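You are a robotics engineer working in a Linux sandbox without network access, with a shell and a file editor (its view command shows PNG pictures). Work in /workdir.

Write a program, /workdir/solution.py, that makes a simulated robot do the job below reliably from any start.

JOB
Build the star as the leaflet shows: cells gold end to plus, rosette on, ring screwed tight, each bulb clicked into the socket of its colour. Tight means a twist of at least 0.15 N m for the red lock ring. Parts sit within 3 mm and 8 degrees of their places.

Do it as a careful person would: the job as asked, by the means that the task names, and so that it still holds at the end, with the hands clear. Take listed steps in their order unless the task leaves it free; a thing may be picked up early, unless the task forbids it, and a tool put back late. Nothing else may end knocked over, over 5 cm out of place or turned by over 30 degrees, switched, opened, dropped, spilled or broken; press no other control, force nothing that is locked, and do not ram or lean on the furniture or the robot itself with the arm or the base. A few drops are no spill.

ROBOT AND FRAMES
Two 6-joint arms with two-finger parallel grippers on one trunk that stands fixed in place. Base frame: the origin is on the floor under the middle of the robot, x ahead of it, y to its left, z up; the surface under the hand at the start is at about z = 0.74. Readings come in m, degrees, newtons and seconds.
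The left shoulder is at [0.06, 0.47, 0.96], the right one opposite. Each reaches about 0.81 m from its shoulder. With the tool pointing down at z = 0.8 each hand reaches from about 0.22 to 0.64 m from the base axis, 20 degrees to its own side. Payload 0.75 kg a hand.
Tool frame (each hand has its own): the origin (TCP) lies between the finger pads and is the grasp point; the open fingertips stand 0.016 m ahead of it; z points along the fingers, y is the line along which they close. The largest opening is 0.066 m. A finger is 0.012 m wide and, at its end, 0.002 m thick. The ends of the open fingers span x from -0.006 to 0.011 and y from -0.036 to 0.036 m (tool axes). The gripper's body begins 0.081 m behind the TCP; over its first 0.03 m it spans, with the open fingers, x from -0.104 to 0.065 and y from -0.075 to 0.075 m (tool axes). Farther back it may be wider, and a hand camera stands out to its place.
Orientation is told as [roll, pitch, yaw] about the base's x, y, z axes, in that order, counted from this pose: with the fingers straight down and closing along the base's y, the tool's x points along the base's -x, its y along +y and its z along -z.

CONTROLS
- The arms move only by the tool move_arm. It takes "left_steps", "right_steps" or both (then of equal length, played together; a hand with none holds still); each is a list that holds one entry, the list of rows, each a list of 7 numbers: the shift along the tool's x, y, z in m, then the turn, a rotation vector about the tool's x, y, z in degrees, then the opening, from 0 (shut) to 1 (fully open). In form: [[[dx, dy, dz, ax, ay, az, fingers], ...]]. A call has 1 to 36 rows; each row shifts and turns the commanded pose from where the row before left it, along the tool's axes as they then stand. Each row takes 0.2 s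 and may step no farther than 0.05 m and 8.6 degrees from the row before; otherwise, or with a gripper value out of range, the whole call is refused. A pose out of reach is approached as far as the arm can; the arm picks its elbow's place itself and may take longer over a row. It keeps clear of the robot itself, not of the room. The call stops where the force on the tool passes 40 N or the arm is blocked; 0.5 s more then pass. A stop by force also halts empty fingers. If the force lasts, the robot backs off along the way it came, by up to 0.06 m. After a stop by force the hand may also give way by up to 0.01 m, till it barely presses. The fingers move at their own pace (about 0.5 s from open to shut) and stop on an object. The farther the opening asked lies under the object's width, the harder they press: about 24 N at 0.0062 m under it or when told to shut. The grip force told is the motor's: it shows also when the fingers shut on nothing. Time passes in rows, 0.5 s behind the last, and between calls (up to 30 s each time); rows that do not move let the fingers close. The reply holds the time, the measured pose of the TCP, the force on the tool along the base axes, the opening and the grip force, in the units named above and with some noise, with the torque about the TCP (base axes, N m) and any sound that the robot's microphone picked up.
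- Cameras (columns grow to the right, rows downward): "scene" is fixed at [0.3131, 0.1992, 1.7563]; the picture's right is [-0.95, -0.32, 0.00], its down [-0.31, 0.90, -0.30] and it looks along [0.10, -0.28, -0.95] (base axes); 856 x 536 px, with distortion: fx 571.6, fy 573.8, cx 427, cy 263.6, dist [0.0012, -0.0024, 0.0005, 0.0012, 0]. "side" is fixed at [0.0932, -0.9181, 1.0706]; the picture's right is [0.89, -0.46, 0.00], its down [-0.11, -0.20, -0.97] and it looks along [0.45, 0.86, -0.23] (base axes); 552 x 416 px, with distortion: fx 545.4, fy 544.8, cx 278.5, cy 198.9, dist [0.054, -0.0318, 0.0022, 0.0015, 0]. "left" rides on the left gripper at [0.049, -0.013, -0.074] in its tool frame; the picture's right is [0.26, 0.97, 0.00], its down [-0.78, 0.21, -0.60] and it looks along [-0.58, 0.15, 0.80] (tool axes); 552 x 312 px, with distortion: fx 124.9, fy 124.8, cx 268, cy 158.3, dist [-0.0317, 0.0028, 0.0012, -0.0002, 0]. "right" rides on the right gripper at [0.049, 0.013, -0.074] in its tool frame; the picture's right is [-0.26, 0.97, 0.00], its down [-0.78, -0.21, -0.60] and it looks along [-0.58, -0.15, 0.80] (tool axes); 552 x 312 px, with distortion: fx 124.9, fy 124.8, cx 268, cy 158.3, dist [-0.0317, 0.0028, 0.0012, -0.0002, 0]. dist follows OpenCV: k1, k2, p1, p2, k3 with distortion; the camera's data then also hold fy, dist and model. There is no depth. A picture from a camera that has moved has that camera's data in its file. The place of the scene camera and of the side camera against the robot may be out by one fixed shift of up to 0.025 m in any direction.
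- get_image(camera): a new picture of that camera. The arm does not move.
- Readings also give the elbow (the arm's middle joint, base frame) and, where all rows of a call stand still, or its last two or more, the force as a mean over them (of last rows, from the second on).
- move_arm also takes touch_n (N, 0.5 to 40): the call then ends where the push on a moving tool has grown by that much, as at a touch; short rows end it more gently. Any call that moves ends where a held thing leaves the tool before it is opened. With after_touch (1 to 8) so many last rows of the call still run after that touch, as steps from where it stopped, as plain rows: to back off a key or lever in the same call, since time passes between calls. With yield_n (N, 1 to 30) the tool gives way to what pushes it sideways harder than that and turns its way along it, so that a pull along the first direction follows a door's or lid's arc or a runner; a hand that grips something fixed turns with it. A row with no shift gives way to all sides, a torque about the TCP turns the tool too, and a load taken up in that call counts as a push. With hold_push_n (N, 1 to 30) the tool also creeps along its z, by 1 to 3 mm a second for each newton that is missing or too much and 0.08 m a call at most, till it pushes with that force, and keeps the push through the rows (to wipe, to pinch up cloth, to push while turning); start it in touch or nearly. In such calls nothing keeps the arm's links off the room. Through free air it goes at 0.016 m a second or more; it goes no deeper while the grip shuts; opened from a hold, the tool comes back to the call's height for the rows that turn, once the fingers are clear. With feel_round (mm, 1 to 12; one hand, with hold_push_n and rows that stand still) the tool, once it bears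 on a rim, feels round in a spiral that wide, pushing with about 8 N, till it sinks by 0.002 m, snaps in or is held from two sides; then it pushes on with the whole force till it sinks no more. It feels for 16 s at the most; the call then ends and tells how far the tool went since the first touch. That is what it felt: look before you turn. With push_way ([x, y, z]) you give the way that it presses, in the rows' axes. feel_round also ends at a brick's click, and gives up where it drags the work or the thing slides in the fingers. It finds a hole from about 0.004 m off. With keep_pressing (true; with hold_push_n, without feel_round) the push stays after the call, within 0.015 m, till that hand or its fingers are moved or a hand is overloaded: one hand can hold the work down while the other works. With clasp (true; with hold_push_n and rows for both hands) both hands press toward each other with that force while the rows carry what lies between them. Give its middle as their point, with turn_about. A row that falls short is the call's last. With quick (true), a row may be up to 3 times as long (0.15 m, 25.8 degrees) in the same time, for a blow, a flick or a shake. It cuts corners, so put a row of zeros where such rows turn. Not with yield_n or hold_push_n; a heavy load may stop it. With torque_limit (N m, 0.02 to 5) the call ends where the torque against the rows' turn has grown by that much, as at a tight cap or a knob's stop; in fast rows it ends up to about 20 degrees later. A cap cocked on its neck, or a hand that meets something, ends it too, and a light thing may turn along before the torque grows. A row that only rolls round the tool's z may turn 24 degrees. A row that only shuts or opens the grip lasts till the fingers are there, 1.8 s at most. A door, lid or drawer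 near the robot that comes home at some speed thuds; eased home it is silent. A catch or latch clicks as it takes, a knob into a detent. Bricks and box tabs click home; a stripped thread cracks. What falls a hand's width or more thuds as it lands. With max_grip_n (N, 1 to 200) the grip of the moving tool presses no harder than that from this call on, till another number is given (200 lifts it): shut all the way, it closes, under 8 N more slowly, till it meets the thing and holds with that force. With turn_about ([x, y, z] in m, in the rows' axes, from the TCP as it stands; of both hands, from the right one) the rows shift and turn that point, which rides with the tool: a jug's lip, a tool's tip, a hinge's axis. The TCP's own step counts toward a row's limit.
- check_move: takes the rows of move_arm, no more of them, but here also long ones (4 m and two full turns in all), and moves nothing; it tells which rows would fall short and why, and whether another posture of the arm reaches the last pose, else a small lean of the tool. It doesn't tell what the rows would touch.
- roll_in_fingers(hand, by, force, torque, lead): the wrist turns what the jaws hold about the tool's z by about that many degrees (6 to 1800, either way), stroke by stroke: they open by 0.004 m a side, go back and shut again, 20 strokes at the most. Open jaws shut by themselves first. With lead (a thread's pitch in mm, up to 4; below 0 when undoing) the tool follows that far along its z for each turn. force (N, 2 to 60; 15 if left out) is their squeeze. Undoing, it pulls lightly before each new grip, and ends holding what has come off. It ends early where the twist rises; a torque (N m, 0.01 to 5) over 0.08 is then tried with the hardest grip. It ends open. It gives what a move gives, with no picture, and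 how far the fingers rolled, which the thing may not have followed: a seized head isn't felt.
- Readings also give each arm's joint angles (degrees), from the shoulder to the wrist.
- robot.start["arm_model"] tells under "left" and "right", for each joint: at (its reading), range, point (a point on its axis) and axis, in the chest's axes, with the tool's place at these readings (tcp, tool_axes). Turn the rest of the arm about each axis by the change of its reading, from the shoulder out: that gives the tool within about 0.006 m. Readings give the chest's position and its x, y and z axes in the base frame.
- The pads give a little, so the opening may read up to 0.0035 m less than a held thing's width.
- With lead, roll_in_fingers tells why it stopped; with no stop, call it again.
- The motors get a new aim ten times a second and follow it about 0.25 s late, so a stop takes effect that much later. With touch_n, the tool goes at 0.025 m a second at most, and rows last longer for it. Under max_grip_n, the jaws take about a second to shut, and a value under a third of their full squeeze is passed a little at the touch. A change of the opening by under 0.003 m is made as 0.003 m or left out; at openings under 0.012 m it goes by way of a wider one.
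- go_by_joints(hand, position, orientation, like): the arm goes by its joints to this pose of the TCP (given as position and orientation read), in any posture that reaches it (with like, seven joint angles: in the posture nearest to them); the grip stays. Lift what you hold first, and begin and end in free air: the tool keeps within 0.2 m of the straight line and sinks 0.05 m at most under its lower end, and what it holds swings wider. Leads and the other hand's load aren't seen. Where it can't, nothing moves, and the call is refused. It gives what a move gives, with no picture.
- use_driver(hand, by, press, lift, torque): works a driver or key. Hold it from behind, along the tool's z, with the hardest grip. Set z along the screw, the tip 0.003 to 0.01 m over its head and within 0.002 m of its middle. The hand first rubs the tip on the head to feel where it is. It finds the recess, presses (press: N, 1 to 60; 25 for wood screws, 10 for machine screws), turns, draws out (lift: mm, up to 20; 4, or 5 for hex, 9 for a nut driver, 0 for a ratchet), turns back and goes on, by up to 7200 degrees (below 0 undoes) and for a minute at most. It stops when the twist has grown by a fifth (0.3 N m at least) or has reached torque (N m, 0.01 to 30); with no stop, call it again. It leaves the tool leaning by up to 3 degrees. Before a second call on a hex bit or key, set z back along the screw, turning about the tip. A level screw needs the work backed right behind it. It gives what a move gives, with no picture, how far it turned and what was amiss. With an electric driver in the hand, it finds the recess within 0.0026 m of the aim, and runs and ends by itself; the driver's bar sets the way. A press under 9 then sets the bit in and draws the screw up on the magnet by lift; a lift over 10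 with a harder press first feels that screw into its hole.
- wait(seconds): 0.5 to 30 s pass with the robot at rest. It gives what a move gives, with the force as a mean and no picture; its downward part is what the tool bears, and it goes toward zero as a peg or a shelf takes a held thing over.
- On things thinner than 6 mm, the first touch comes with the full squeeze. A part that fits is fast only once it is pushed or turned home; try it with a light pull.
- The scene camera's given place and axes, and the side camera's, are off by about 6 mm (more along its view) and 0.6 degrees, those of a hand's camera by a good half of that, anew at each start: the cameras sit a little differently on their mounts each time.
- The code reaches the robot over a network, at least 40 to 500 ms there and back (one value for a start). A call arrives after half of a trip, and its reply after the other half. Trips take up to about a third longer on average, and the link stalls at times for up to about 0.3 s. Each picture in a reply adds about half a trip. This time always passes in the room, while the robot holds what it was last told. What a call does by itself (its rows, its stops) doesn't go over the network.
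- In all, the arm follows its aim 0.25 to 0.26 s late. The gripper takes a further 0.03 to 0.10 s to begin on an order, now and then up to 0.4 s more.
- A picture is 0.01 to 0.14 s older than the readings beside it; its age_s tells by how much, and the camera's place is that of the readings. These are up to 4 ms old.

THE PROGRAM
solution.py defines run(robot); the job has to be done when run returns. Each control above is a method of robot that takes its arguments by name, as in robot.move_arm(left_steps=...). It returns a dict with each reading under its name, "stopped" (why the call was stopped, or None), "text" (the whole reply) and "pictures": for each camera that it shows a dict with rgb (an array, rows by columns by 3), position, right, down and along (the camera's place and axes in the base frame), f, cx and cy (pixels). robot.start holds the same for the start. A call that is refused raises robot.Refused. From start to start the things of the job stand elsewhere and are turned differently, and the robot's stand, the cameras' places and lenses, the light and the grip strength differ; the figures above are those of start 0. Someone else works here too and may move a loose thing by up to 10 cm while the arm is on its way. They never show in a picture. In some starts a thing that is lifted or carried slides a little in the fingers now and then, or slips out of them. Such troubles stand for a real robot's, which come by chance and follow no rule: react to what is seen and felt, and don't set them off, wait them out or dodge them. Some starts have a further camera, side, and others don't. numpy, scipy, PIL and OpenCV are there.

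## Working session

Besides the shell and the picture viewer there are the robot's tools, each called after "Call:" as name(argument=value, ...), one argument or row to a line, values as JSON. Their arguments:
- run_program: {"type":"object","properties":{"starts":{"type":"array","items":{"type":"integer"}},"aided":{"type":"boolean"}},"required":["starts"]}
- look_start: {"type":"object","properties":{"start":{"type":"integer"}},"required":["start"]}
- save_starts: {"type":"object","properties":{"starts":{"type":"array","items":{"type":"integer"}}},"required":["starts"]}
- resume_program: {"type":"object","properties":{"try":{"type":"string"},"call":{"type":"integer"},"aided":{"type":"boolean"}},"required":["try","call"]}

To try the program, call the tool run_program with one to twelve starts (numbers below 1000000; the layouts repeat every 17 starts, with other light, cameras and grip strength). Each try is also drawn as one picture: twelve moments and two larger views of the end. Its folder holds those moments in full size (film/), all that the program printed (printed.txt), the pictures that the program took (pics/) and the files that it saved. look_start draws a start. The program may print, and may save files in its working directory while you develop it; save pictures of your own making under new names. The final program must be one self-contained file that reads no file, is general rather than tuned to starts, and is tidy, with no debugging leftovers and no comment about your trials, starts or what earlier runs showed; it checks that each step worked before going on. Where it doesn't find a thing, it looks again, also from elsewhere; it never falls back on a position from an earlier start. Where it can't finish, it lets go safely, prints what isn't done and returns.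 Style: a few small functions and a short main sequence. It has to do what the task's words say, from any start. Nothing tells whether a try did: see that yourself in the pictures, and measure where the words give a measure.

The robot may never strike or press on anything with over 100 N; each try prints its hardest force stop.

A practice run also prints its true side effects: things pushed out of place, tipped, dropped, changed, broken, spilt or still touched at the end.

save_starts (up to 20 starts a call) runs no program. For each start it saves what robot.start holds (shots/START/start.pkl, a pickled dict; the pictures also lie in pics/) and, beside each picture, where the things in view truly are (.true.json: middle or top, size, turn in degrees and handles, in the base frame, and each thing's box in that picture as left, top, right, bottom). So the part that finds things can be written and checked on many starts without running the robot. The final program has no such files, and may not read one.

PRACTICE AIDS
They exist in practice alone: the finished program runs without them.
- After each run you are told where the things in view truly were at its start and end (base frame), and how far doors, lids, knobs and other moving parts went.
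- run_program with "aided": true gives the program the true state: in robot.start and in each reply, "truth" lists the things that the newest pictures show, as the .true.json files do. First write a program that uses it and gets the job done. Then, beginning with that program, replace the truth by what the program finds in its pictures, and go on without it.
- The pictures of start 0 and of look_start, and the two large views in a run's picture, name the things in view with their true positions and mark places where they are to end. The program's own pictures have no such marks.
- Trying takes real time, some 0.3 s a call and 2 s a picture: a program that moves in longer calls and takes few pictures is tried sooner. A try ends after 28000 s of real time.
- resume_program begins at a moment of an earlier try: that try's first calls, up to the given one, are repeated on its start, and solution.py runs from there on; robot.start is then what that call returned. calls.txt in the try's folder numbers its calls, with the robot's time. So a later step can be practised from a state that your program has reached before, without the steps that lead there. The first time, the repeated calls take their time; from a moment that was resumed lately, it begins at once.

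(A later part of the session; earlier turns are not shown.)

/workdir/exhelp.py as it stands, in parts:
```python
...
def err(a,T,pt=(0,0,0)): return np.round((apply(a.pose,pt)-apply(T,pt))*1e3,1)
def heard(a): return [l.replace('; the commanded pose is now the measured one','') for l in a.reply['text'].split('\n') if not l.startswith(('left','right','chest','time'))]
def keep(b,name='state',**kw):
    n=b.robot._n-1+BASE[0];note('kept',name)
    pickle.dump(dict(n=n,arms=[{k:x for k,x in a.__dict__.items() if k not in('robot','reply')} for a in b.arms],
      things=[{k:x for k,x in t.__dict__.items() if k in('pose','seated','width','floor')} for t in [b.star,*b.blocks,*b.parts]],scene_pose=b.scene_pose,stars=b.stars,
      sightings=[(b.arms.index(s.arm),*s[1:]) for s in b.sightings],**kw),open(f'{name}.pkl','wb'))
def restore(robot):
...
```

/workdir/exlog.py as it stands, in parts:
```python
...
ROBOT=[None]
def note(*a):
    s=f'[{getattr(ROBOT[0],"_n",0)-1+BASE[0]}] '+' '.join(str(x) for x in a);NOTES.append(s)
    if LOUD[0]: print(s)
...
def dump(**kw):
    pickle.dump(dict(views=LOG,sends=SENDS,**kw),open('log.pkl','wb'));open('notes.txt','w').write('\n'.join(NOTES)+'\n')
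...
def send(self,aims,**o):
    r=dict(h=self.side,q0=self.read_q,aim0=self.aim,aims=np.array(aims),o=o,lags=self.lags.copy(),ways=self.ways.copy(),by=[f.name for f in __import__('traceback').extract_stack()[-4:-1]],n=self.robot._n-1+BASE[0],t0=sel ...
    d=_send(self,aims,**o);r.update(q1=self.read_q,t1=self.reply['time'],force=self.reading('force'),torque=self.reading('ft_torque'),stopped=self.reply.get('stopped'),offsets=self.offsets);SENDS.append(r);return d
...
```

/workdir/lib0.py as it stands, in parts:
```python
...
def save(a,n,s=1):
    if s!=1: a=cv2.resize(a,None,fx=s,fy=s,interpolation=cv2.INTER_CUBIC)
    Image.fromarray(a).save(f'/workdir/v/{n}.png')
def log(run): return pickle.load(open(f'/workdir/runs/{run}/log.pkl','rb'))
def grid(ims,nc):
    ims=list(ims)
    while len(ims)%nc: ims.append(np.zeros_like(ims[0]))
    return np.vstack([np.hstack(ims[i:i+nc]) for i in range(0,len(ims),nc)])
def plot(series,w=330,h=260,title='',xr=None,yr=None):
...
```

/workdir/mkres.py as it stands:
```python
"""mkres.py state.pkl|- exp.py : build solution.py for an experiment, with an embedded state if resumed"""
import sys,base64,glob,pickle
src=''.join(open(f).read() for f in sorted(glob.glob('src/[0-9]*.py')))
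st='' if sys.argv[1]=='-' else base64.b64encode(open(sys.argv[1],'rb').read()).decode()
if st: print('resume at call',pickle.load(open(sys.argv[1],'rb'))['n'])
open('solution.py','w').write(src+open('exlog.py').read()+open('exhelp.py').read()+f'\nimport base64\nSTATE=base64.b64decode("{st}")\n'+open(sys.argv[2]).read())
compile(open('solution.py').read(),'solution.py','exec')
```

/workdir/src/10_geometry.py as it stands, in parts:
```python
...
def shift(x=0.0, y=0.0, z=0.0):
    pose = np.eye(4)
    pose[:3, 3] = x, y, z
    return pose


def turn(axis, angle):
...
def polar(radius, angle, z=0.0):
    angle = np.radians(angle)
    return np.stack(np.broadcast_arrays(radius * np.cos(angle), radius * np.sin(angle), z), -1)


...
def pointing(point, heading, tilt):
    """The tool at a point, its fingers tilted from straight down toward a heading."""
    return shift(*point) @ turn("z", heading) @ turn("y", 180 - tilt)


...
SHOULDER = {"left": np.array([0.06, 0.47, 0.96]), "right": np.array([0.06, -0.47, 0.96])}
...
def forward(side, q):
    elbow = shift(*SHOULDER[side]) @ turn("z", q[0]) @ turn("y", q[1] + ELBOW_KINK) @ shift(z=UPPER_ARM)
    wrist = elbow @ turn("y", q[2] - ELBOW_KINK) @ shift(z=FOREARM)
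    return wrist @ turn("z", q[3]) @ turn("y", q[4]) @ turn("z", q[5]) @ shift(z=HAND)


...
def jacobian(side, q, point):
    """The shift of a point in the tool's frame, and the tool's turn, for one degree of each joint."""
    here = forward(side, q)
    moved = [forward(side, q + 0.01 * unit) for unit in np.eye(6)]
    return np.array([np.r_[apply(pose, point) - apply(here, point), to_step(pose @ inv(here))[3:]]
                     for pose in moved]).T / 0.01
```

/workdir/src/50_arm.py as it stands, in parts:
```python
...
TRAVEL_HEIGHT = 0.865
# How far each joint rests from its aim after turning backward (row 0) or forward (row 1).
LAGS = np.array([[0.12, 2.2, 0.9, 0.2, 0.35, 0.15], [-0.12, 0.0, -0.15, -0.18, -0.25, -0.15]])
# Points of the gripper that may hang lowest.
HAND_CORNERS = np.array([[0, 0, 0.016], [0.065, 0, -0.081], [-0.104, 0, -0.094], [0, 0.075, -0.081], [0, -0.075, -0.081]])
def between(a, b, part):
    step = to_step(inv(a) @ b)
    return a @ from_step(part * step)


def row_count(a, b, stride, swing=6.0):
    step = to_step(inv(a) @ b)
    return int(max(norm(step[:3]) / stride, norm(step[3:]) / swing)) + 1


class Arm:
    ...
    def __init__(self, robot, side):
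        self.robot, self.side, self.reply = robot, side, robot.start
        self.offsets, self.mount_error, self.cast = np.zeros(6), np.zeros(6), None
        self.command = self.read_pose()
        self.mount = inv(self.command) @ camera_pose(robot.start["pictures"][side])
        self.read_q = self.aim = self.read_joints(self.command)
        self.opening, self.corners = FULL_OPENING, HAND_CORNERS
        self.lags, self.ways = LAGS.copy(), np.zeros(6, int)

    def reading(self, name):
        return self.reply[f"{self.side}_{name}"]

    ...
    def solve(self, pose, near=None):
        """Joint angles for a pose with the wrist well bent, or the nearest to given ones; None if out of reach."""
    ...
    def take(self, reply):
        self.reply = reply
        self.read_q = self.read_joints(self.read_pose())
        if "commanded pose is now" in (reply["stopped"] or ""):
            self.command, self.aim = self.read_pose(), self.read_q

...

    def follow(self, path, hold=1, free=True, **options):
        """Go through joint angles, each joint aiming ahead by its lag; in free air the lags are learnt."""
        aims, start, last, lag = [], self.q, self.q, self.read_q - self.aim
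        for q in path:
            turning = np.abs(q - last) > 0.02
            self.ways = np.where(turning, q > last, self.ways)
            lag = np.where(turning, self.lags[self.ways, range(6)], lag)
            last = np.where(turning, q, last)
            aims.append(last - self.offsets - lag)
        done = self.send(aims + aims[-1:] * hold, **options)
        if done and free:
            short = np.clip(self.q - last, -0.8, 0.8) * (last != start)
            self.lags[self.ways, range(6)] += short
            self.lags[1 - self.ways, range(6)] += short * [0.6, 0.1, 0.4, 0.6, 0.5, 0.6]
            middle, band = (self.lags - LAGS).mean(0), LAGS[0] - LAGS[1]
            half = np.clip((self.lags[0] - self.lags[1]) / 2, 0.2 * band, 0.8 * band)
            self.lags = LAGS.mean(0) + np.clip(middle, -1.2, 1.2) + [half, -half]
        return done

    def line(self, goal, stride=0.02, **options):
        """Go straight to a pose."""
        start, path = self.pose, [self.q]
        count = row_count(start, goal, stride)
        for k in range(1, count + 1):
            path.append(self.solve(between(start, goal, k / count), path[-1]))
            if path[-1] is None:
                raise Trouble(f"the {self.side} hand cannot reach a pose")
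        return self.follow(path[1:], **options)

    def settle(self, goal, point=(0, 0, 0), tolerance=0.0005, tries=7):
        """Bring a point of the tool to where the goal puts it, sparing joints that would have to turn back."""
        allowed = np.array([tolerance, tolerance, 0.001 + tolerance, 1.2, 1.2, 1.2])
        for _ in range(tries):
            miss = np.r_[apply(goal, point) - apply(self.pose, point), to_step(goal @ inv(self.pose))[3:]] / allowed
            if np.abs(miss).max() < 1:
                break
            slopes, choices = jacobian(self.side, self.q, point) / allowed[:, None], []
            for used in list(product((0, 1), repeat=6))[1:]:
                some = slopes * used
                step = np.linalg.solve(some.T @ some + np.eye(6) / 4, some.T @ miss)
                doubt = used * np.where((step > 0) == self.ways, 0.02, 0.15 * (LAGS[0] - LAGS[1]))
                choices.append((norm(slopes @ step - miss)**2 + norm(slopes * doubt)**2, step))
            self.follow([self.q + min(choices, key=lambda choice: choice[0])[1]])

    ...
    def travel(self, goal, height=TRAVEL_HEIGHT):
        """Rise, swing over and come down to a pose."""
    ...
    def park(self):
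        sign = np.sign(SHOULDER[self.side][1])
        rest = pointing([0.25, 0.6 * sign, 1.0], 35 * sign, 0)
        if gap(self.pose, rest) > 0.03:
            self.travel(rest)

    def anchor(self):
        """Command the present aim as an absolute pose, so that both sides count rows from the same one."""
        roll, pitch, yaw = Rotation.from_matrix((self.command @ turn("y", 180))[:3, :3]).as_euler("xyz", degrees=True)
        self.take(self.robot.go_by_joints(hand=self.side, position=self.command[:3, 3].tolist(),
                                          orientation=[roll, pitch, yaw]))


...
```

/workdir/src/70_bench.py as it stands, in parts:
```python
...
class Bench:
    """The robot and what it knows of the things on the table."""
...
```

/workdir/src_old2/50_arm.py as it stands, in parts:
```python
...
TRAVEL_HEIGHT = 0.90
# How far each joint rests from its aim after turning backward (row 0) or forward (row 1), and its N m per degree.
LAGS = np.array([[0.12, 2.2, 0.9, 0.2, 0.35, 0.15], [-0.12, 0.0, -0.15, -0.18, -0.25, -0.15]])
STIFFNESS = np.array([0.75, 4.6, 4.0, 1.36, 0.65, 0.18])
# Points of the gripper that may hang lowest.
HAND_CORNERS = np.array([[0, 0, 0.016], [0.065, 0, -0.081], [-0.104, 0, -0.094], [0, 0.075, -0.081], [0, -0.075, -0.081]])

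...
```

```bash
cd /workdir; cat > t.py <<'EOF'
from dev import *
S=log('018_start3')['sends']
for s in S[:34]+S[46:58]:
    print(s['h'][0],s['by'][-2][:4],s['by'][-3][:6],len(s['aims']),'q',s['q1'][:3].round(0),'dq',s['q1']-s['q0'],'daim',(s['aims'][-1]-s['aim0'])[:3],'lag',s['q1']-s['aims'][-1])
EOF
python3 t.py
```

```text
l trav run 21 q [-46.  51.  44.] dq [-80.06  75.49 -81.19   1.23   5.55  -2.93] daim [-80.23  76.18 -81.68] lag [0.07 0.48 0.56 0.05 0.14 0.14]
l line run 4 q [-46.  52.  45.] dq [ 0.24  0.71  1.91 -0.63 -3.41  0.23] daim [0.47 0.52 2.64] lag [-0.15  0.66 -0.17  0.08  0.6  -0.09]
l sett run 2 q [-46.  52.  46.] dq [ 0.03  0.12  0.87  0.7  -0.82 -0.  ] daim [0.   0.   0.26] lag [-0.13  0.79  0.44  0.01 -0.23 -0.18]
l sett run 2 q [-46.  52.  45.] dq [ 0.05 -0.03 -1.38 -0.49  1.33  0.12] daim [ 0.    0.   -1.28] lag [-0.08  0.75  0.35  0.04  0.29 -0.17]
l sett run 2 q [-46.  52.  45.] dq [ 0.04  0.04  0.07 -0.21 -0.35 -0.01] daim [0.   0.51 0.  ] lag [-0.04  0.28  0.41 -0.17 -0.25 -0.26]
l sett run 2 q [-46.  53.  45.] dq [-0.    0.27 -0.01  0.02  0.29  0.4 ] daim [0.   0.25 0.  ] lag [-0.05  0.31  0.4  -0.23 -0.45  0.02]
l sett run 2 q [-46.  53.  45.] dq [-0.    0.3   0.04  0.43  0.86 -0.42] daim [0. 0. 0.] lag [-0.05  0.61  0.44  0.07  0.21 -0.1 ]
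l sett run 2 q [-46.  53.  45.] dq [ 0.01  0.01  0.   -0.38 -0.61  0.02] daim [ 0.    0.33 -0.76] lag [-0.04  0.29  1.21  0.1  -0.4  -0.28]
l sett run 2 q [-45.  53.  44.] dq [ 0.02  0.08 -0.93  0.02  0.27  0.41] daim [ 0.    0.   -0.62] lag [-0.02  0.36  0.89 -0.08  0.01  0.01]
l line run 6 q [-46.  53.  48.] dq [-0.05  0.22  3.65  0.26 -4.46 -0.13] daim [-0.22 -1.13  4.44] lag [ 0.16  1.72  0.1  -0.18  0.22  0.37]
l line run 6 q [-46.  53.  44.] dq [-0.01 -0.34 -3.53  0.01  5.51  0.03] daim [ 0.02 -1.59 -4.38] lag [ 0.13  2.97  0.94 -0.15 -0.2   0.4 ]
l trav run 10 q [-31.  50.  52.] dq [ 14.67  -2.43   7.63   0.44 -36.11  -0.82] daim [15.01 -2.66  8.38] lag [-0.2   3.2   0.2   0.19  0.1   0.05]
l line run 3 q [-31.  51.  52.] dq [-0.11  0.97  0.6  -0.19 -1.99 -0.09] daim [-0.4   3.64  0.76] lag [ 0.09  0.53  0.03  0.31  0.26 -0.23]
l line run 6 q [-31.  53.  53.] dq [-0.02  1.28  0.92 -0.21 -2.04  0.38] daim [0.   1.22 1.2 ] lag [ 0.07  0.58 -0.25  0.1   0.7  -0.01]
l line run 6 q [-31.  50.  52.] dq [-0.04 -2.37 -1.75 -0.1   4.3   0.1 ] daim [ 0.   -4.86 -3.15] lag [ 0.03  3.06  1.15 -0.13 -0.28  0.26]
l trav run 13 q [-11.  25.  91.] dq [ 20.46 -25.46  39.23   0.3   15.62  59.69] daim [ 20.48 -22.91  40.01] lag [ 0.02  0.51  0.37  0.03 -0.12 -0.31]
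l line run 4 q [-11.  26.  92.] dq [-0.22  1.63  1.09 -0.02 -2.99  0.31] daim [-0.26  2.19  0.83] lag [ 0.05 -0.05  0.62  0.36 -0.3  -0.41]
l sett run 2 q [-11.  27.  92.] dq [ 0.01  0.52  0.01 -0.    0.02  0.01] daim [0.   0.41 0.  ] lag [ 0.07  0.05  0.64 -0.18 -0.1   0.24]
l sett run 2 q [-11.  27.  92.] dq [-0.    0.24  0.01  0.29 -0.03 -0.02] daim [0. 0. 0.] lag [ 0.07  0.29  0.64 -0.14  0.14  0.37]
l sett run 2 q [-11.  27.  92.] dq [-0.03 -0.02 -0.05  0.2  -0.48 -0.41] daim [0. 0. 0.] lag [0.04 0.27 0.6  0.06 0.04 0.1 ]
l sett run 2 q [-11.  27.  92.] dq [-0.01  0.07 -0.05 -0.1   0.56  0.22] daim [0. 0. 0.] lag [ 0.03  0.34  0.55  0.27 -0.04 -0.16]
l sett run 2 q [-11.  27.  91.] dq [ 0.03  0.   -0.58 -0.18  0.22  0.01] daim [ 0.    0.   -1.32] lag [ 0.05  0.34  1.29  0.13 -0.4   0.26]
l sett run 2 q [-11.  27.  91.] dq [ 0.02  0.01 -0.39  0.3   0.7  -0.  ] daim [0. 0. 0.] lag [ 0.07  0.35  0.89  0.04 -0.14  0.3 ]
l sett run 2 q [-11.  27.  91.] dq [-0.04  0.11 -0.05 -0.53  0.01 -0.3 ] daim [0.  0.5 0. ] lag [ 0.03 -0.04  0.84  0.01 -0.44 -0.  ]
l line run 6 q [-11.  29.  92.] dq [ 0.25  1.7   1.07 -0.09 -3.01  0.71] daim [0.3  1.34 2.09] lag [-0.02  0.33 -0.17  0.04  0.54  0.03]
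l line run 6 q [-11.  25.  90.] dq [ 0.03 -3.89 -2.13  0.    5.37 -0.13] daim [-0.12 -6.23 -2.84] lag [0.14 2.66 0.53 0.04 0.11 0.28]
l trav run 13 q [-21.   0. 126.] dq [-10.   -24.95  36.64  -0.18 -11.45 -59.9 ] daim [-10.25 -22.06  37.2 ] lag [ 0.38 -0.22 -0.03 -0.11  0.4   0.52]
l line run 4 q [-21.   3. 129.] dq [-0.18  2.7   2.41  0.07 -4.94 -0.3 ] daim [-0.11  2.83  2.2 ] lag [ 0.31 -0.35  0.17 -0.33  0.19  0.32]
l sett run 2 q [-21.   3. 129.] dq [-0.17  0.11 -0.    0.6   0.04 -0.09] daim [0. 0. 0.] lag [ 0.14 -0.24  0.17  0.04  0.38  0.23]
l sett run 2 q [-21.   3. 129.] dq [-0.02  0.12  0.01 -0.01 -0.34 -0.21] daim [0. 0. 0.] lag [ 0.12 -0.12  0.18  0.03  0.25  0.32]
l line run 6 q [-21.   6. 129.] dq [ 0.15  2.7   0.63 -0.57 -3.14  0.5 ] daim [0.31 2.76 0.93] lag [-0.05 -0.18 -0.12  0.07  0.35 -0.07]
l line run 6 q [-21.   0. 127.] dq [-0.15 -5.86 -2.11  0.16  7.17 -0.18] daim [ 0.   -7.9  -2.83] lag [-0.2   1.86  0.61  0.09 -0.04 -0.25]
l trav run 11 q [-31.  33.  87.] dq [ -9.68  33.06 -40.8   -0.34  47.12   0.2 ] daim [-10.21  34.74 -40.82] lag [ 0.34  0.19  0.63 -0.03 -0.1   0.1 ]
l line run 4 q [-31.  35.  87.] dq [-0.12  1.77  0.31  0.27 -2.8  -0.31] daim [-0.07  1.6   1.26] lag [ 0.29  0.36 -0.33 -0.17  0.38  0.18]
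l line run 5 q [-31.  19. 112.] dq [-0.06  1.6   0.75  1.08 -2.12 -0.92] daim [-0.33  2.08  0.72] lag [ 0.27 -0.09  0.29 -0.33  0.03  0.27]
l line run 6 q [-31.  15. 110.] dq [-0.16 -3.73 -1.95  0.21  6.11 -0.2 ] daim [ 0.   -5.99 -2.67] lag [ 0.12  2.17  1.02  0.12 -0.29 -0.27]
l trav park 17 q [ 33. -24. 125.] dq [ 64.17 -39.15  14.49  -0.31  43.47  79.42] daim [ 64.47 -38.25  15.46] lag [-0.18  1.26  0.04  0.06 -0.34 -0.28]
r trav run 21 q [44. 51. 44.] dq [ 78.9   75.18 -80.07   2.02   6.25   0.72] daim [ 78.93  76.33 -81.77] lag [-0.13 -0.12  1.8   0.06 -0.72 -0.01]
r line run 3 q [44. 52. 45.] dq [-0.01  0.69  0.96 -0.01 -1.77 -0.03] daim [-0.24  0.1   2.76] lag [ 0.1   0.47 -0.01  0.05  0.59  0.33]
r sett run 2 q [44. 52. 45.] dq [-0.11  0.13 -0.01 -0.   -0.02 -0.1 ] daim [-0.09  0.    0.  ] lag [ 0.09  0.6  -0.01  0.05  0.49  0.3 ]
r sett run 2 q [44. 52. 45.] dq [-0.    0.15  0.08  0.01 -0.27  0.03] daim [0. 0. 0.] lag [0.08 0.76 0.06 0.03 0.44 0.33]
r sett run 2 q [44. 52. 44.] dq [-0.02 -0.03 -1.37  0.09  0.76 -0.4 ] daim [ 0.    0.   -2.52] lag [ 0.06  0.73  1.21  0.08 -0.45 -0.07]
r sett run 2 q [44. 53. 43.] dq [ 0.02  0.13 -0.34 -0.    0.53  0.18] daim [0.   0.71 0.  ] lag [ 0.08  0.16  0.88  0.05 -0.46 -0.25]
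r sett run 2 q [44. 53. 44.] dq [-0.03  0.43  0.09  0.01  0.14  0.23] daim [0.   0.37 0.  ] lag [ 0.05  0.22  0.97  0.06 -0.63 -0.14]
r line run 6 q [44. 53. 48.] dq [ 0.01  0.04  4.42 -0.49 -5.28  0.  ] daim [ 0.17 -1.48  5.26] lag [-0.11  1.74  0.13 -0.03 -0.06 -0.01]
r line run 7 q [44. 52. 44.] dq [ 0.08 -0.57 -4.32  0.26  6.45  0.18] daim [-0.   -1.61 -4.97] lag [-0.03  2.77  0.79 -0.08  0.14  0.18]
```

```bash
cd /workdir
cat > e14.py <<'EOF'
def run(robot):
  ROBOT[0]=robot
  try:
    b=Bench(robot);rng=np.random.default_rng(1)
    for a in b.arms: a.park();a.anchor()
    for a in b.arms:
        sg=np.sign(SHOULDER[a.side][1])
        for reach,hd,tilt,roll in((.55,-25,0,0),(.66,-30,30,0),(.45,-10,0,60),(.3,-20,0,0),(.35,-30,-38,0),(.5,-40,55,0),(.68,-40,55,0),(.45,-30,20,-80)):
          for dh in(0,40):
            T=pointing(SHOULDER[a.side]*[1,1,0]+polar(reach-.0008*dh,hd*sg,.9),hd*sg+dh,tilt)@turn('z',roll)
            if a.solve(T) is None or (dh and not tilt): continue
            a.travel(T);q=a.q
            for k in range(3):
                d=rng.choice([-1,1],6)*rng.uniform(1,2,6) if k!=1 else -d
                a.follow([a.q+d*f for f in(.25,.5,.75,1)],free=False)
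        a.park()
  finally: dump()
EOF
python3 mkres.py - e14.py
```

```text
(no output)
```

Call:
run_program(
  starts=[3,0,5,11],
  aided=true,
)

```text
start 3: the program ran to its end; ended at 207 s after 94 calls; force stops 0; side effects: none; picture: runs/019_start3/film.png
truly, at the start (base frame, m): star frame middle [0.461, -0.05, 0.771], turned 173.0 degrees; gold rosette middle [0.699, 0.26, 0.746], turned 61.0 degrees; green bulb middle [0.358, -0.336, 0.751], turned 20.0 degrees; white bulb middle [0.655, -0.263, 0.751], turned -73.0 degrees; red bulb middle [0.318, -0.426, 0.751], turned -65.0 degrees; orange bulb middle [0.635, -0.356, 0.751], turned -164.0 degrees; blue bulb middle [0.472, -0.518, 0.751], turned 113.0 degrees; yellow bulb middle [0.419, -0.352, 0.751], turned 169.0 degrees; penlight cell middle [0.363, 0.227, 0.747], turned 113.0 degrees; penlight cell middle [0.457, 0.185, 0.753], turned -122.0 degrees; red lock ring middle [0.504, 0.316, 0.746], turned 176.0 degrees; bulb holder middle [0.51, -0.35, 0.749], turned -90.0 degrees; cell rest middle [0.437, 0.197, 0.744], turned -122.0 degrees
truly, at the end (base frame, m): star frame middle [0.461, -0.05, 0.771], turned 173.0 degrees; gold rosette middle [0.699, 0.26, 0.746], turned 61.0 degrees; green bulb middle [0.358, -0.336, 0.751], turned 20.0 degrees; white bulb middle [0.655, -0.263, 0.751], turned -73.0 degrees; red bulb middle [0.318, -0.426, 0.751], turned -65.0 degrees; orange bulb middle [0.635, -0.356, 0.751], turned -164.0 degrees; blue bulb middle [0.472, -0.518, 0.751], turned 113.0 degrees; yellow bulb middle [0.419, -0.352, 0.751], turned 169.0 degrees; penlight cell middle [0.363, 0.227, 0.747], turned 113.0 degrees; penlight cell middle [0.457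, 0.185, 0.753], turned -122.0 degrees; red lock ring middle [0.504, 0.316, 0.746], turned 176.0 degrees; bulb holder middle [0.51, -0.35, 0.749], turned -90.0 degrees

start 0: the program ran to its end; ended at 236 s after 94 calls; force stops 0; side effects: none; picture: runs/019_start0/film.png
truly, at the start (base frame, m): star frame middle [0.594, -0.065, 0.771], turned 179.0 degrees; gold rosette middle [0.713, 0.17, 0.746], turned 95.0 degrees; green bulb middle [0.405, -0.199, 0.751], turned 11.0 degrees; white bulb middle [0.593, -0.486, 0.751], turned 21.0 degrees; red bulb middle [0.423, -0.294, 0.751], turned -116.0 degrees; orange bulb middle [0.725, -0.36, 0.751], turned -97.0 degrees; blue bulb middle [0.346, -0.365, 0.751], turned -121.0 degrees; yellow bulb middle [0.692, -0.272, 0.751], turned -1.0 degrees; penlight cell middle [0.332, 0.161, 0.747], turned 37.0 degrees; penlight cell middle [0.388, 0.214, 0.747], turned 108.0 degrees; red lock ring middle [0.574, 0.287, 0.746], turned 98.0 degrees; bulb holder middle [0.56, -0.35, 0.749], turned -90.0 degrees; cell rest middle [0.52, 0.19, 0.744], turned -90.0 degrees
truly, at the end (base frame, m): star frame middle [0.594, -0.065, 0.771], turned 179.0 degrees; gold rosette middle [0.713, 0.17, 0.746], turned 95.0 degrees; green bulb middle [0.405, -0.199, 0.751], turned 11.0 degrees; white bulb middle [0.593, -0.486, 0.751], turned 21.0 degrees; red bulb middle [0.423, -0.294, 0.751], turned -116.0 degrees; orange bulb middle [0.725, -0.36, 0.751], turned -97.0 degrees; blue bulb middle [0.346, -0.365, 0.751], turned -121.0 degrees; yellow bulb middle [0.692, -0.272, 0.751], turned -1.0 degrees; penlight cell middle [0.332, 0.161, 0.747], turned 37.0 degrees; penlight cell middle [0.388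, 0.214, 0.747], turned 108.0 degrees; red lock ring middle [0.574, 0.287, 0.746], turned 98.0 degrees

start 5: the program ran to its end; ended at 204 s after 94 calls; force stops 0; side effects: none; picture: runs/019_start5/film.png
truly, at the start (base frame, m): star frame middle [0.604, 0.11, 0.771], turned 97.0 degrees; gold rosette middle [0.619, 0.355, 0.746], turned -89.0 degrees; green bulb middle [0.338, -0.009, 0.751], turned -95.0 degrees; white bulb middle [0.629, -0.328, 0.751], turned -18.0 degrees; red bulb middle [0.553, -0.363, 0.751], turned 34.0 degrees; orange bulb middle [0.343, -0.291, 0.751], turned -135.0 degrees; blue bulb middle [0.364, -0.083, 0.751], turned 18.0 degrees; yellow bulb middle [0.664, -0.134, 0.751], turned 176.0 degrees; penlight cell middle [0.361, 0.156, 0.747], turned -175.0 degrees; penlight cell middle [0.44, 0.499, 0.747], turned 53.0 degrees; red lock ring middle [0.638, 0.502, 0.746], turned 150.0 degrees; cell rest middle [0.47, 0.34, 0.744], turned -90.0 degrees; bulb holder middle [0.51, -0.2, 0.749], turned -90.0 degrees
truly, at the end (base frame, m): star frame middle [0.604, 0.11, 0.771], turned 97.0 degrees; gold rosette middle [0.619, 0.355, 0.746], turned -89.0 degrees; green bulb middle [0.338, -0.009, 0.751], turned -95.0 degrees; white bulb middle [0.629, -0.328, 0.751], turned -18.0 degrees; red bulb middle [0.553, -0.363, 0.751], turned 34.0 degrees; orange bulb middle [0.343, -0.291, 0.751], turned -135.0 degrees; blue bulb middle [0.364, -0.083, 0.751], turned 18.0 degrees; yellow bulb middle [0.664, -0.134, 0.751], turned 176.0 degrees; penlight cell middle [0.361, 0.156, 0.747], turned -175.0 degrees; penlight cell middle [0.44, 0.499, 0.747], turned 53.0 degrees; red lock ring middle [0.638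, 0.502, 0.746], turned 150.0 degrees; cell rest middle [0.47, 0.34, 0.744], turned -90.0 degrees

start 11: the program ran to its end; ended at 215 s after 94 calls; force stops 0; side effects: none; picture: runs/019_start11/film.png
truly, at the start (base frame, m): star frame middle [0.577, 0.005, 0.771], turned -89.0 degrees; gold rosette middle [0.681, 0.298, 0.746], turned 36.0 degrees; green bulb middle [0.647, -0.479, 0.751], turned -46.0 degrees; white bulb middle [0.314, -0.362, 0.751], turned 12.0 degrees; red bulb middle [0.604, -0.178, 0.751], turned 33.0 degrees; orange bulb middle [0.536, -0.215, 0.777], turned -91.0 degrees; blue bulb middle [0.391, -0.19, 0.751], turned -63.0 degrees; yellow bulb middle [0.304, -0.122, 0.751], turned -34.0 degrees; penlight cell middle [0.39, -0.044, 0.747], turned 122.0 degrees; penlight cell middle [0.464, 0.316, 0.747], turned 81.0 degrees; red lock ring middle [0.46, 0.406, 0.746], turned 42.0 degrees; bulb holder middle [0.504, -0.284, 0.749], turned -91.0 degrees; cell rest middle [0.473, 0.239, 0.744], turned -65.0 degrees
truly, at the end (base frame, m): star frame middle [0.577, 0.005, 0.771], turned -89.0 degrees; gold rosette middle [0.681, 0.298, 0.746], turned 36.0 degrees; green bulb middle [0.647, -0.479, 0.751], turned -46.0 degrees; white bulb middle [0.314, -0.362, 0.751], turned 12.0 degrees; red bulb middle [0.604, -0.178, 0.751], turned 33.0 degrees; orange bulb middle [0.536, -0.215, 0.777], turned -91.0 degrees; blue bulb middle [0.391, -0.19, 0.751], turned -63.0 degrees; yellow bulb middle [0.304, -0.122, 0.751], turned -34.0 degrees; penlight cell middle [0.39, -0.044, 0.747], turned 122.0 degrees; penlight cell middle [0.464, 0.316, 0.747], turned 81.0 degrees; red lock ring middle [0.46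, 0.406, 0.746], turned 42.0 degrees
```

```bash
cd /workdir; cat > t.py <<'EOF'
from dev import *
def levers(side,q):
    """level lever arms of the hand's centre of mass about each joint"""
    return jacobian(side,q,[0,0,-.12])[2]*-57.3
ims=[]
for run in('019_start3','019_start0','019_start5','019_start11'):
    S=[s for s in log(run)['sends'] if s['by'][-1]=='follow' and s['by'][-2]=='run']
    for h in('left','right'):
        D=[(levers(h,s['q1']),s['q1']-s['q0'],s['q1']-s['aims'][-1],s['q1']) for s in S if s['h']==h]
        g,d,l,q=map(np.array,zip(*D));line=f'{run[4:]} {h[0]} '
        for j in range(6):
            o=[]
            for m in(d[:,j]<-.4,d[:,j]>.4):
                x=g[m,j]-[0,.4,.22,0,0,0][j]
                A=np.c_[np.ones(m.sum()),x] if j in(1,2,4) else np.ones((m.sum(),1));c=np.linalg.lstsq(A,l[m,j],rcond=None)[0];o.append(f'{c}±{np.std(l[m,j]-A@c):.2f}')
            line+=' '.join(o)+' | '
            if h=='left' and j in(1,2,4): ims.append(plot([(g[m,j],l[m,j],c) for m,c in((d[:,j]<-.4,(255,0,0)),(d[:,j]>.4,(0,0,255)))],title=f'{run[4:]} j{j}'))
        print(line)
save(grid(ims,6),'a')
EOF
python3 t.py
```

```text
start3 l [0.24]±0.09 [-0.13]±0.10 | [2.13 4.9 ]±0.13 [0.11 0.86]±0.12 | [0.75 0.94]±0.21 [ 0.1  -0.33]±0.24 | [0.08]±0.19 [-0.25]±0.18 | [0.13 2.7 ]±0.22 [-0.2  -0.52]±0.19 | [0.32]±0.20 [-0.14]±0.18 | 
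start3 r [0.27]±0.10 [-0.06]±0.10 | [2.02 4.09]±0.17 [0.07 1.1 ]±0.12 | [0.72 2.51]±0.19 [0.17 0.64]±0.27 | [0.07]±0.18 [-0.16]±0.22 | [0.19 2.83]±0.16 [-0.28  2.09]±0.26 | [0.15]±0.23 [-0.16]±0.24 | 
start0 l [0.17]±0.10 [-0.16]±0.08 | [2.36 4.4 ]±0.12 [0.13 1.29]±0.11 | [0.45 3.36]±0.17 [-0.24  2.41]±0.25 | [0.13]±0.21 [-0.1]±0.15 | [0.35 3.83]±0.23 [-0.24  3.85]±0.17 | [0.07]±0.16 [-0.22]±0.26 | 
start0 r [0.11]±0.08 [-0.22]±0.10 | [2.2  5.22]±0.09 [0.08 1.29]±0.17 | [0.8  0.36]±0.30 [ 0.17 -3.06]±0.29 | [0.07]±0.30 [-0.16]±0.16 | [0.29 3.42]±0.19 [-0.27  5.11]±0.22 | [-0.]±0.16 [-0.22]±0.20 | 
start5 l [0.24]±0.10 [-0.15]±0.08 | [2.   4.92]±0.22 [0.17 2.37]±0.16 | [ 0.62 -1.46]±0.34 [-0.15  0.51]±0.31 | [0.02]±0.20 [-0.24]±0.19 | [0.35 7.36]±0.25 [-0.15  0.65]±0.16 | [0.3]±0.21 [-0.01]±0.18 | 
start5 r [0.14]±0.10 [-0.15]±0.11 | [2.17 3.43]±0.13 [0.2  0.49]±0.19 | [0.55 3.32]±0.30 [-0.37  6.08]±0.21 | [0.07]±0.30 [-0.17]±0.13 | [ 0.19 -2.28]±0.21 [-0.18  3.59]±0.16 | [0.16]±0.17 [-0.17]±0.31 | 
start11 l [0.16]±0.06 [-0.16]±0.08 | [2.12 4.29]±0.12 [0.16 1.26]±0.11 | [0.63 2.56]±0.19 [-0.08  0.64]±0.15 | [0.]±0.26 [-0.21]±0.23 | [0.2  3.91]±0.22 [-0.21  4.23]±0.16 | [0.2]±0.22 [-0.07]±0.12 | 
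start11 r [0.02]±0.10 [-0.21]±0.06 | [2.13 3.84]±0.10 [-0.    1.06]±0.14 | [0.72 3.5 ]±0.18 [0.06 2.01]±0.20 | [0.07]±0.27 [-0.16]±0.16 | [0.19 0.2 ]±0.19 [-0.28 -0.83]±0.20 | [0.01]±0.22 [-0.16]±0.19 | 
```

View /workdir/v/a.png

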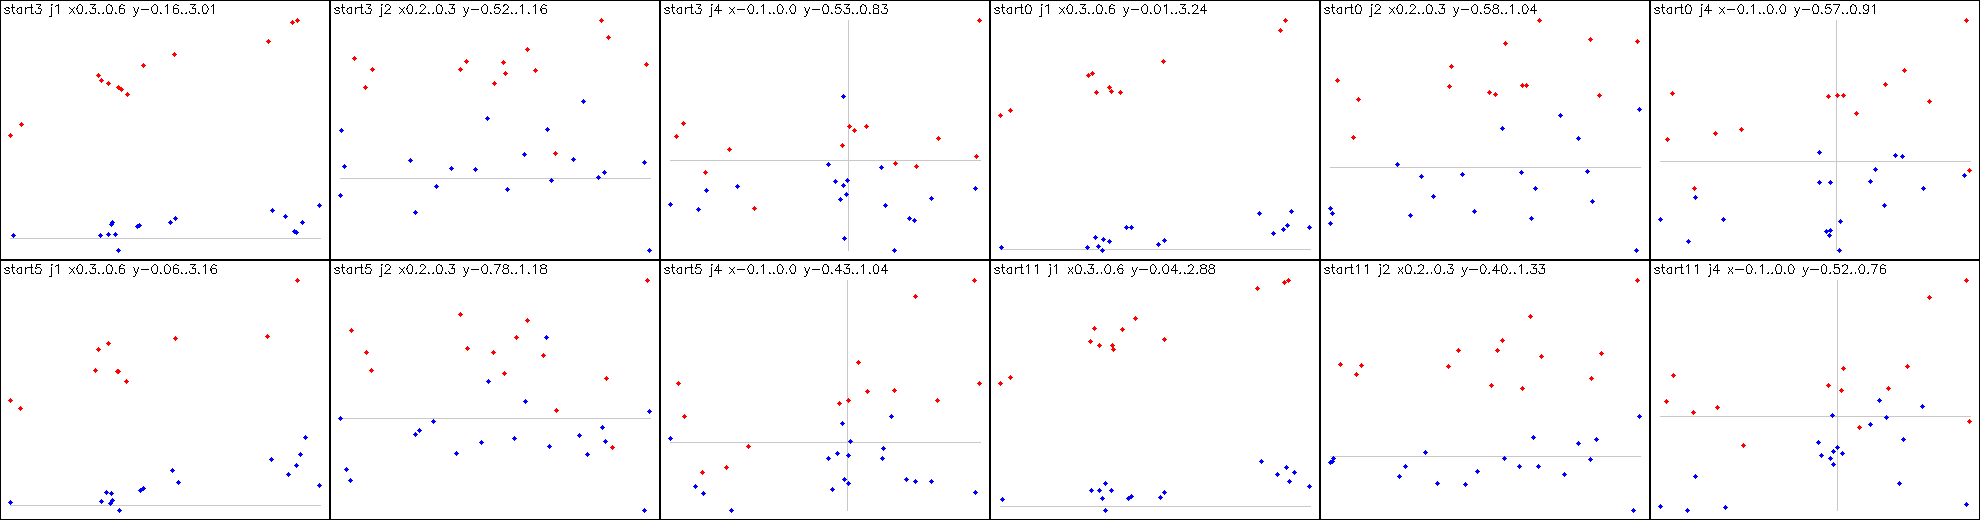

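```bash
cd /workdir; python3 - <<'EOF'
f='src/50_arm.py'
s=open(f).read()
s=s.replace('''# How far each joint rests from its aim after turning backward (row 0) or forward (row 1).
LAGS = np.array([[0.12, 2.2, 0.9, 0.2, 0.35, 0.15], [-0.12, 0.0, -0.15, -0.18, -0.25, -0.15]])
''','''# How far each joint rests from its aim after turning backward (row 0) or forward (row 1),
# and how much farther for each metre by which the hand's weight acts on it.
LAGS = np.array([[0.17, 0.38, 0.23, 0.06, 0.24, 0.15], [-0.15, -0.37, -0.3, -0.18, -0.23, -0.14]])
SAGS = np.array([[0, 4.4, 1.9, 0, 2.7, 0], [0, 1.2, 1.2, 0, 2.4, 0]])
''')
s=s.replace("self.lags, self.ways = LAGS.copy(), np.zeros(6, int)","self.trim, self.ways = np.zeros((2, 6)), np.zeros(6, int)")
i=s.index("    def follow(self");j=s.index("    def line(")
s=s[:i]+'''    def lags(self, q):
        levers = -np.degrees(jacobian(self.side, q, [0, 0, -0.12])[2])
        return LAGS + SAGS * levers + self.trim

    def follow(self, path, hold=1, learn=0.3, **options):
        """Go through joint angles, each joint aiming ahead by its lag; in free air the lags are learnt."""
        aims, start, last = [], self.q, self.q
        for q in path:
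            turning, lags = np.abs(q - last) > 0.02, self.lags(q)
            self.ways = np.where(turning, q > last, self.ways)
            last = np.where(turning, q, last)
            aims.append(last - self.offsets - np.where(last != start, lags[self.ways, range(6)], lags.mean(0)))
        done = self.send(aims + aims[-1:] * hold, **options)
        if done:
            short = learn * np.clip(self.q - last, -0.6, 0.6) * (last != start)
            self.trim += short * np.where(np.arange(2)[:, None] == self.ways, 1, 0.5)
            self.trim = np.clip(self.trim, -0.6, 0.6)
        return done

'''+s[j:]
s=s.replace('''        count = row_count(start, goal, stride)
        for k in range(1, count + 1):
            path.append(self.solve(between(start, goal, k / count), path[-1]))
''','''        count = row_count(start, goal, stride)
        for part in np.r_[np.arange(1, count), count - TAPER] / count:
            path.append(self.solve(between(start, goal, part), path[-1]))
''')
s=s.replace("# Points of the gripper that may hang","TAPER = np.array([0.0])\n# Points of the gripper that may hang")
s=s.replace("0.15 * (LAGS[0] - LAGS[1]))","0.15)")
open(f,'w').write(s)
s=open('src/70_bench.py').read().replace('free=False','learn=0');open('src/70_bench.py','w').write(s)
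s=open('exlog.py').read().replace('lags=self.lags.copy()','trim=self.trim.copy()');open('exlog.py','w').write(s)
EOF
cat > e15.py <<'EOF'
def run(robot):
  global TAPER
  ROBOT[0]=robot
  try:
    b=Bench(robot);rng=np.random.default_rng(1)
    for a in b.arms: a.park();a.anchor()
    for a,(reach,hd,tilt) in zip(b.arms,((.56,-25,0),(.4,-30,-30))):
        sg=np.sign(SHOULDER[a.side][1])
        T=pointing(SHOULDER[a.side]*[1,1,0]+polar(reach,hd*sg,.86),hd*sg,tilt)
        a.travel(shift(z=.02)@T)
        for name,stride,tap in(('4mm',.004,[0.]),('taper',.004,[.6,.35,.2,.1,.04,0]),('0.8mm',.0008,[0.]),('8mm',.008,[0.])):
            E=[];U=[];L=[]
            for k in range(7):
                TAPER=np.array([0.]);a.line(shift(z=.02)@T,.008,learn=0);U.append(err(a,shift(z=.02)@T));TAPER=np.array(tap);a.line(T,stride,learn=0);E.append(err(a,T));L.append(a.read_q-a.aim)
            note(a.side,name,'mean',np.mean(E,0),'sd',np.std(E,0),'up',np.mean(U,0),'lag sd',np.std(L,0))
        a.park()
  finally: dump()
EOF
python3 mkres.py - e15.py
```

```text
(no output)
```

Call:
run_program(
  starts=[3,5],
  aided=true,
)

```text
start 3: the program ran to its end; ended at 264 s after 120 calls; force stops 0; side effects: none; picture: runs/020_start3/film.png
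truly, at the start (base frame, m): star frame middle [0.461, -0.05, 0.771], turned 173.0 degrees; gold rosette middle [0.699, 0.26, 0.746], turned 61.0 degrees; green bulb middle [0.358, -0.336, 0.751], turned 20.0 degrees; white bulb middle [0.655, -0.263, 0.751], turned -73.0 degrees; red bulb middle [0.318, -0.426, 0.751], turned -65.0 degrees; orange bulb middle [0.635, -0.356, 0.751], turned -164.0 degrees; blue bulb middle [0.472, -0.518, 0.751], turned 113.0 degrees; yellow bulb middle [0.419, -0.352, 0.751], turned 169.0 degrees; penlight cell middle [0.363, 0.227, 0.747], turned 113.0 degrees; penlight cell middle [0.457, 0.185, 0.753], turned -122.0 degrees; red lock ring middle [0.504, 0.316, 0.746], turned 176.0 degrees; bulb holder middle [0.51, -0.35, 0.749], turned -90.0 degrees; cell rest middle [0.437, 0.197, 0.744], turned -122.0 degrees
truly, at the end (base frame, m): star frame middle [0.461, -0.05, 0.771], turned 173.0 degrees; gold rosette middle [0.699, 0.26, 0.746], turned 61.0 degrees; green bulb middle [0.358, -0.336, 0.751], turned 20.0 degrees; white bulb middle [0.655, -0.263, 0.751], turned -73.0 degrees; red bulb middle [0.318, -0.426, 0.751], turned -65.0 degrees; orange bulb middle [0.635, -0.356, 0.751], turned -164.0 degrees; blue bulb middle [0.472, -0.518, 0.751], turned 113.0 degrees; yellow bulb middle [0.419, -0.352, 0.751], turned 169.0 degrees; penlight cell middle [0.363, 0.227, 0.747], turned 113.0 degrees; penlight cell middle [0.457, 0.185, 0.753], turned -122.0 degrees; red lock ring middle [0.504, 0.316, 0.746], turned 176.0 degrees; bulb holder middle [0.51, -0.35, 0.749], turned -90.0 degrees
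[19] left 4mm mean [ 0.73 -1.14  0.71] sd [0.33 0.27 0.51] up [-0.29 -0.87 -1.27] lag sd [0.04 0.14 0.31 0.11 0.25 0.01]
[33] left taper mean [ 0.34 -0.71 -0.4 ] sd [0.61 0.36 0.87] up [ 0.01 -0.71 -0.34] lag sd [0.05 0.13 0.24 0.05 0.1  0.03]
[47] left 0.8mm mean [ 1.36 -1.39  0.71] sd [0.65 0.38 2.96] up [ 0.8  -0.99 -1.93] lag sd [0.03 0.94 0.41 0.11 0.3  0.06]
[61] left 8mm mean [ 0.84 -1.44 -0.94] sd [0.56 0.38 0.65] up [ 0.3  -1.19 -2.81] lag sd [0.06 0.19 0.45 0.01 0.31 0.09]
[77] right 4mm mean [-0.31  0.59 -0.96] sd [0.38 0.42 0.29] up [-0.41  0.2  -1.89] lag sd [0.11 0.1  0.14 0.04 0.15 0.14]
[91] right taper mean [-0.67  0.   -2.21] sd [0.53 0.24 0.4 ] up [-0.34 -0.13 -2.16] lag sd [0.07 0.05 0.12 0.11 0.17 0.16]
[105] right 0.8mm mean [-1.79 -0.36 -3.3 ] sd [0.98 0.59 0.77] up [-1.21 -0.23 -4.06] lag sd [0.02 0.26 0.51 0.1  0.38 0.09]
[119] right 8mm mean [-2.09 -0.41 -2.87] sd [0.42 0.15 0.77] up [-2.53 -1.13 -3.74] lag sd [0.08 0.13 0.15 0.06 0.21 0.09]

start 5: the program ran to its end; ended at 269 s after 120 calls; force stops 0; side effects: none; picture: runs/020_start5/film.png
truly, at the start (base frame, m): star frame middle [0.604, 0.11, 0.771], turned 97.0 degrees; gold rosette middle [0.619, 0.355, 0.746], turned -89.0 degrees; green bulb middle [0.338, -0.009, 0.751], turned -95.0 degrees; white bulb middle [0.629, -0.328, 0.751], turned -18.0 degrees; red bulb middle [0.553, -0.363, 0.751], turned 34.0 degrees; orange bulb middle [0.343, -0.291, 0.751], turned -135.0 degrees; blue bulb middle [0.364, -0.083, 0.751], turned 18.0 degrees; yellow bulb middle [0.664, -0.134, 0.751], turned 176.0 degrees; penlight cell middle [0.361, 0.156, 0.747], turned -175.0 degrees; penlight cell middle [0.44, 0.499, 0.747], turned 53.0 degrees; red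 lock ring middle [0.638, 0.502, 0.746], turned 150.0 degrees; cell rest middle [0.47, 0.34, 0.744], turned -90.0 degrees; bulb holder middle [0.51, -0.2, 0.749], turned -90.0 degrees
truly, at the end (base frame, m): star frame middle [0.604, 0.11, 0.771], turned 97.0 degrees; gold rosette middle [0.619, 0.355, 0.746], turned -89.0 degrees; green bulb middle [0.338, -0.009, 0.751], turned -95.0 degrees; white bulb middle [0.629, -0.328, 0.751], turned -18.0 degrees; red bulb middle [0.553, -0.363, 0.751], turned 34.0 degrees; orange bulb middle [0.343, -0.291, 0.751], turned -135.0 degrees; blue bulb middle [0.364, -0.083, 0.751], turned 18.0 degrees; yellow bulb middle [0.664, -0.134, 0.751], turned 176.0 degrees; penlight cell middle [0.361, 0.156, 0.747], turned -175.0 degrees; penlight cell middle [0.44, 0.499, 0.747], turned 53.0 degrees; red lock ring middle [0.638, 0.502, 0.746], turned 150.0 degrees; cell rest middle [0.47, 0.34, 0.744], turned -90.0 degrees
[19] left 4mm mean [ 0.69 -0.54 -0.77] sd [0.69 0.45 1.12] up [-0.17 -0.67 -0.21] lag sd [0.07 0.15 0.28 0.04 0.22 0.11]
[33] left taper mean [-0.64 -0.33 -1.11] sd [0.63 0.48 1.18] up [-0.3  -0.36  0.34] lag sd [0.09 0.24 0.45 0.1  0.29 0.17]
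[47] left 0.8mm mean [-0.1  -0.93 -1.77] sd [0.49 0.37 0.92] up [-0.5  -0.54 -0.44] lag sd [0.06 0.18 0.21 0.11 0.2  0.1 ]
[61] left 8mm mean [-0.41 -1.   -1.43] sd [0.78 0.92 1.31] up [-0.6  -0.59 -1.2 ] lag sd [0.1  0.25 0.44 0.06 0.26 0.22]
[77] right 4mm mean [-0.33  0.59  0.  ] sd [0.97 0.43 0.74] up [-1.8   0.   -2.74] lag sd [0.14 0.07 0.15 0.09 0.16 0.1 ]
[91] right taper mean [-1.19  0.06 -0.1 ] sd [0.53 0.44 0.4 ] up [-1.83 -0.49 -2.27] lag sd [0.05 0.08 0.1  0.11 0.1  0.05]
[105] right 0.8mm mean [-2.57 -1.14  1.13] sd [1.01 0.99 0.56] up [-3.07 -1.64 -0.66] lag sd [0.15 0.11 0.41 0.05 0.16 0.11]
[119] right 8mm mean [-1.74 -1.61  3.26] sd [0.72 0.63 0.75] up [-3.99 -2.87  0.39] lag sd [0.13 0.16 0.37 0.05 0.19 0.11]
```

```bash
cd /workdir
cat > e15.py <<'EOF'
def gbj(a,goal):
    q=a.solve(goal,a.q);lags=a.lags(q);a.ways=(q>a.q).astype(int);a.aim=q-a.offsets-lags[a.ways,range(6)];a.command=forward(a.side,a.aim)
    roll,pitch,yaw=Rotation.from_matrix((a.command@turn("y",180))[:3,:3]).as_euler("xyz",degrees=True)
    a.take(a.robot.go_by_joints(hand=a.side,position=a.command[:3,3].tolist(),orientation=[roll,pitch,yaw],like=a.reading('joint angles')))
def run(robot):
  ROBOT[0]=robot
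  try:
    b=Bench(robot);rng=np.random.default_rng(1)
    for a in b.arms: a.park();a.anchor()
    for a,(reach,hd,tilt) in zip(b.arms,((.56,-25,0),(.4,-30,-30))):
        sg=np.sign(SHOULDER[a.side][1])
        T=pointing(SHOULDER[a.side]*[1,1,0]+polar(reach,hd*sg,.86),hd*sg,tilt)
        a.travel(shift(z=.02)@T)
        for name in('gbj','anchor+line'):
            E=[];U=[];L=[];t=a.reply['time']
            for k in range(8):
                gbj(a,shift(z=.02)@T);U.append(err(a,shift(z=.02)@T))
                gbj(a,T) if name=='gbj' else a.line(T,.005,learn=0)
                E.append(err(a,T));L.append(a.read_q-a.aim)
            note(a.side,name,'mean',np.mean(E,0),'sd',np.std(E,0),'up',np.mean(U,0),np.std(U,0),'lag sd',np.std(L,0),round((a.reply['time']-t)/16,1),heard(a))
        a.park()
  finally: dump()
EOF
python3 mkres.py - e15.py
```

```text
(no output)
```

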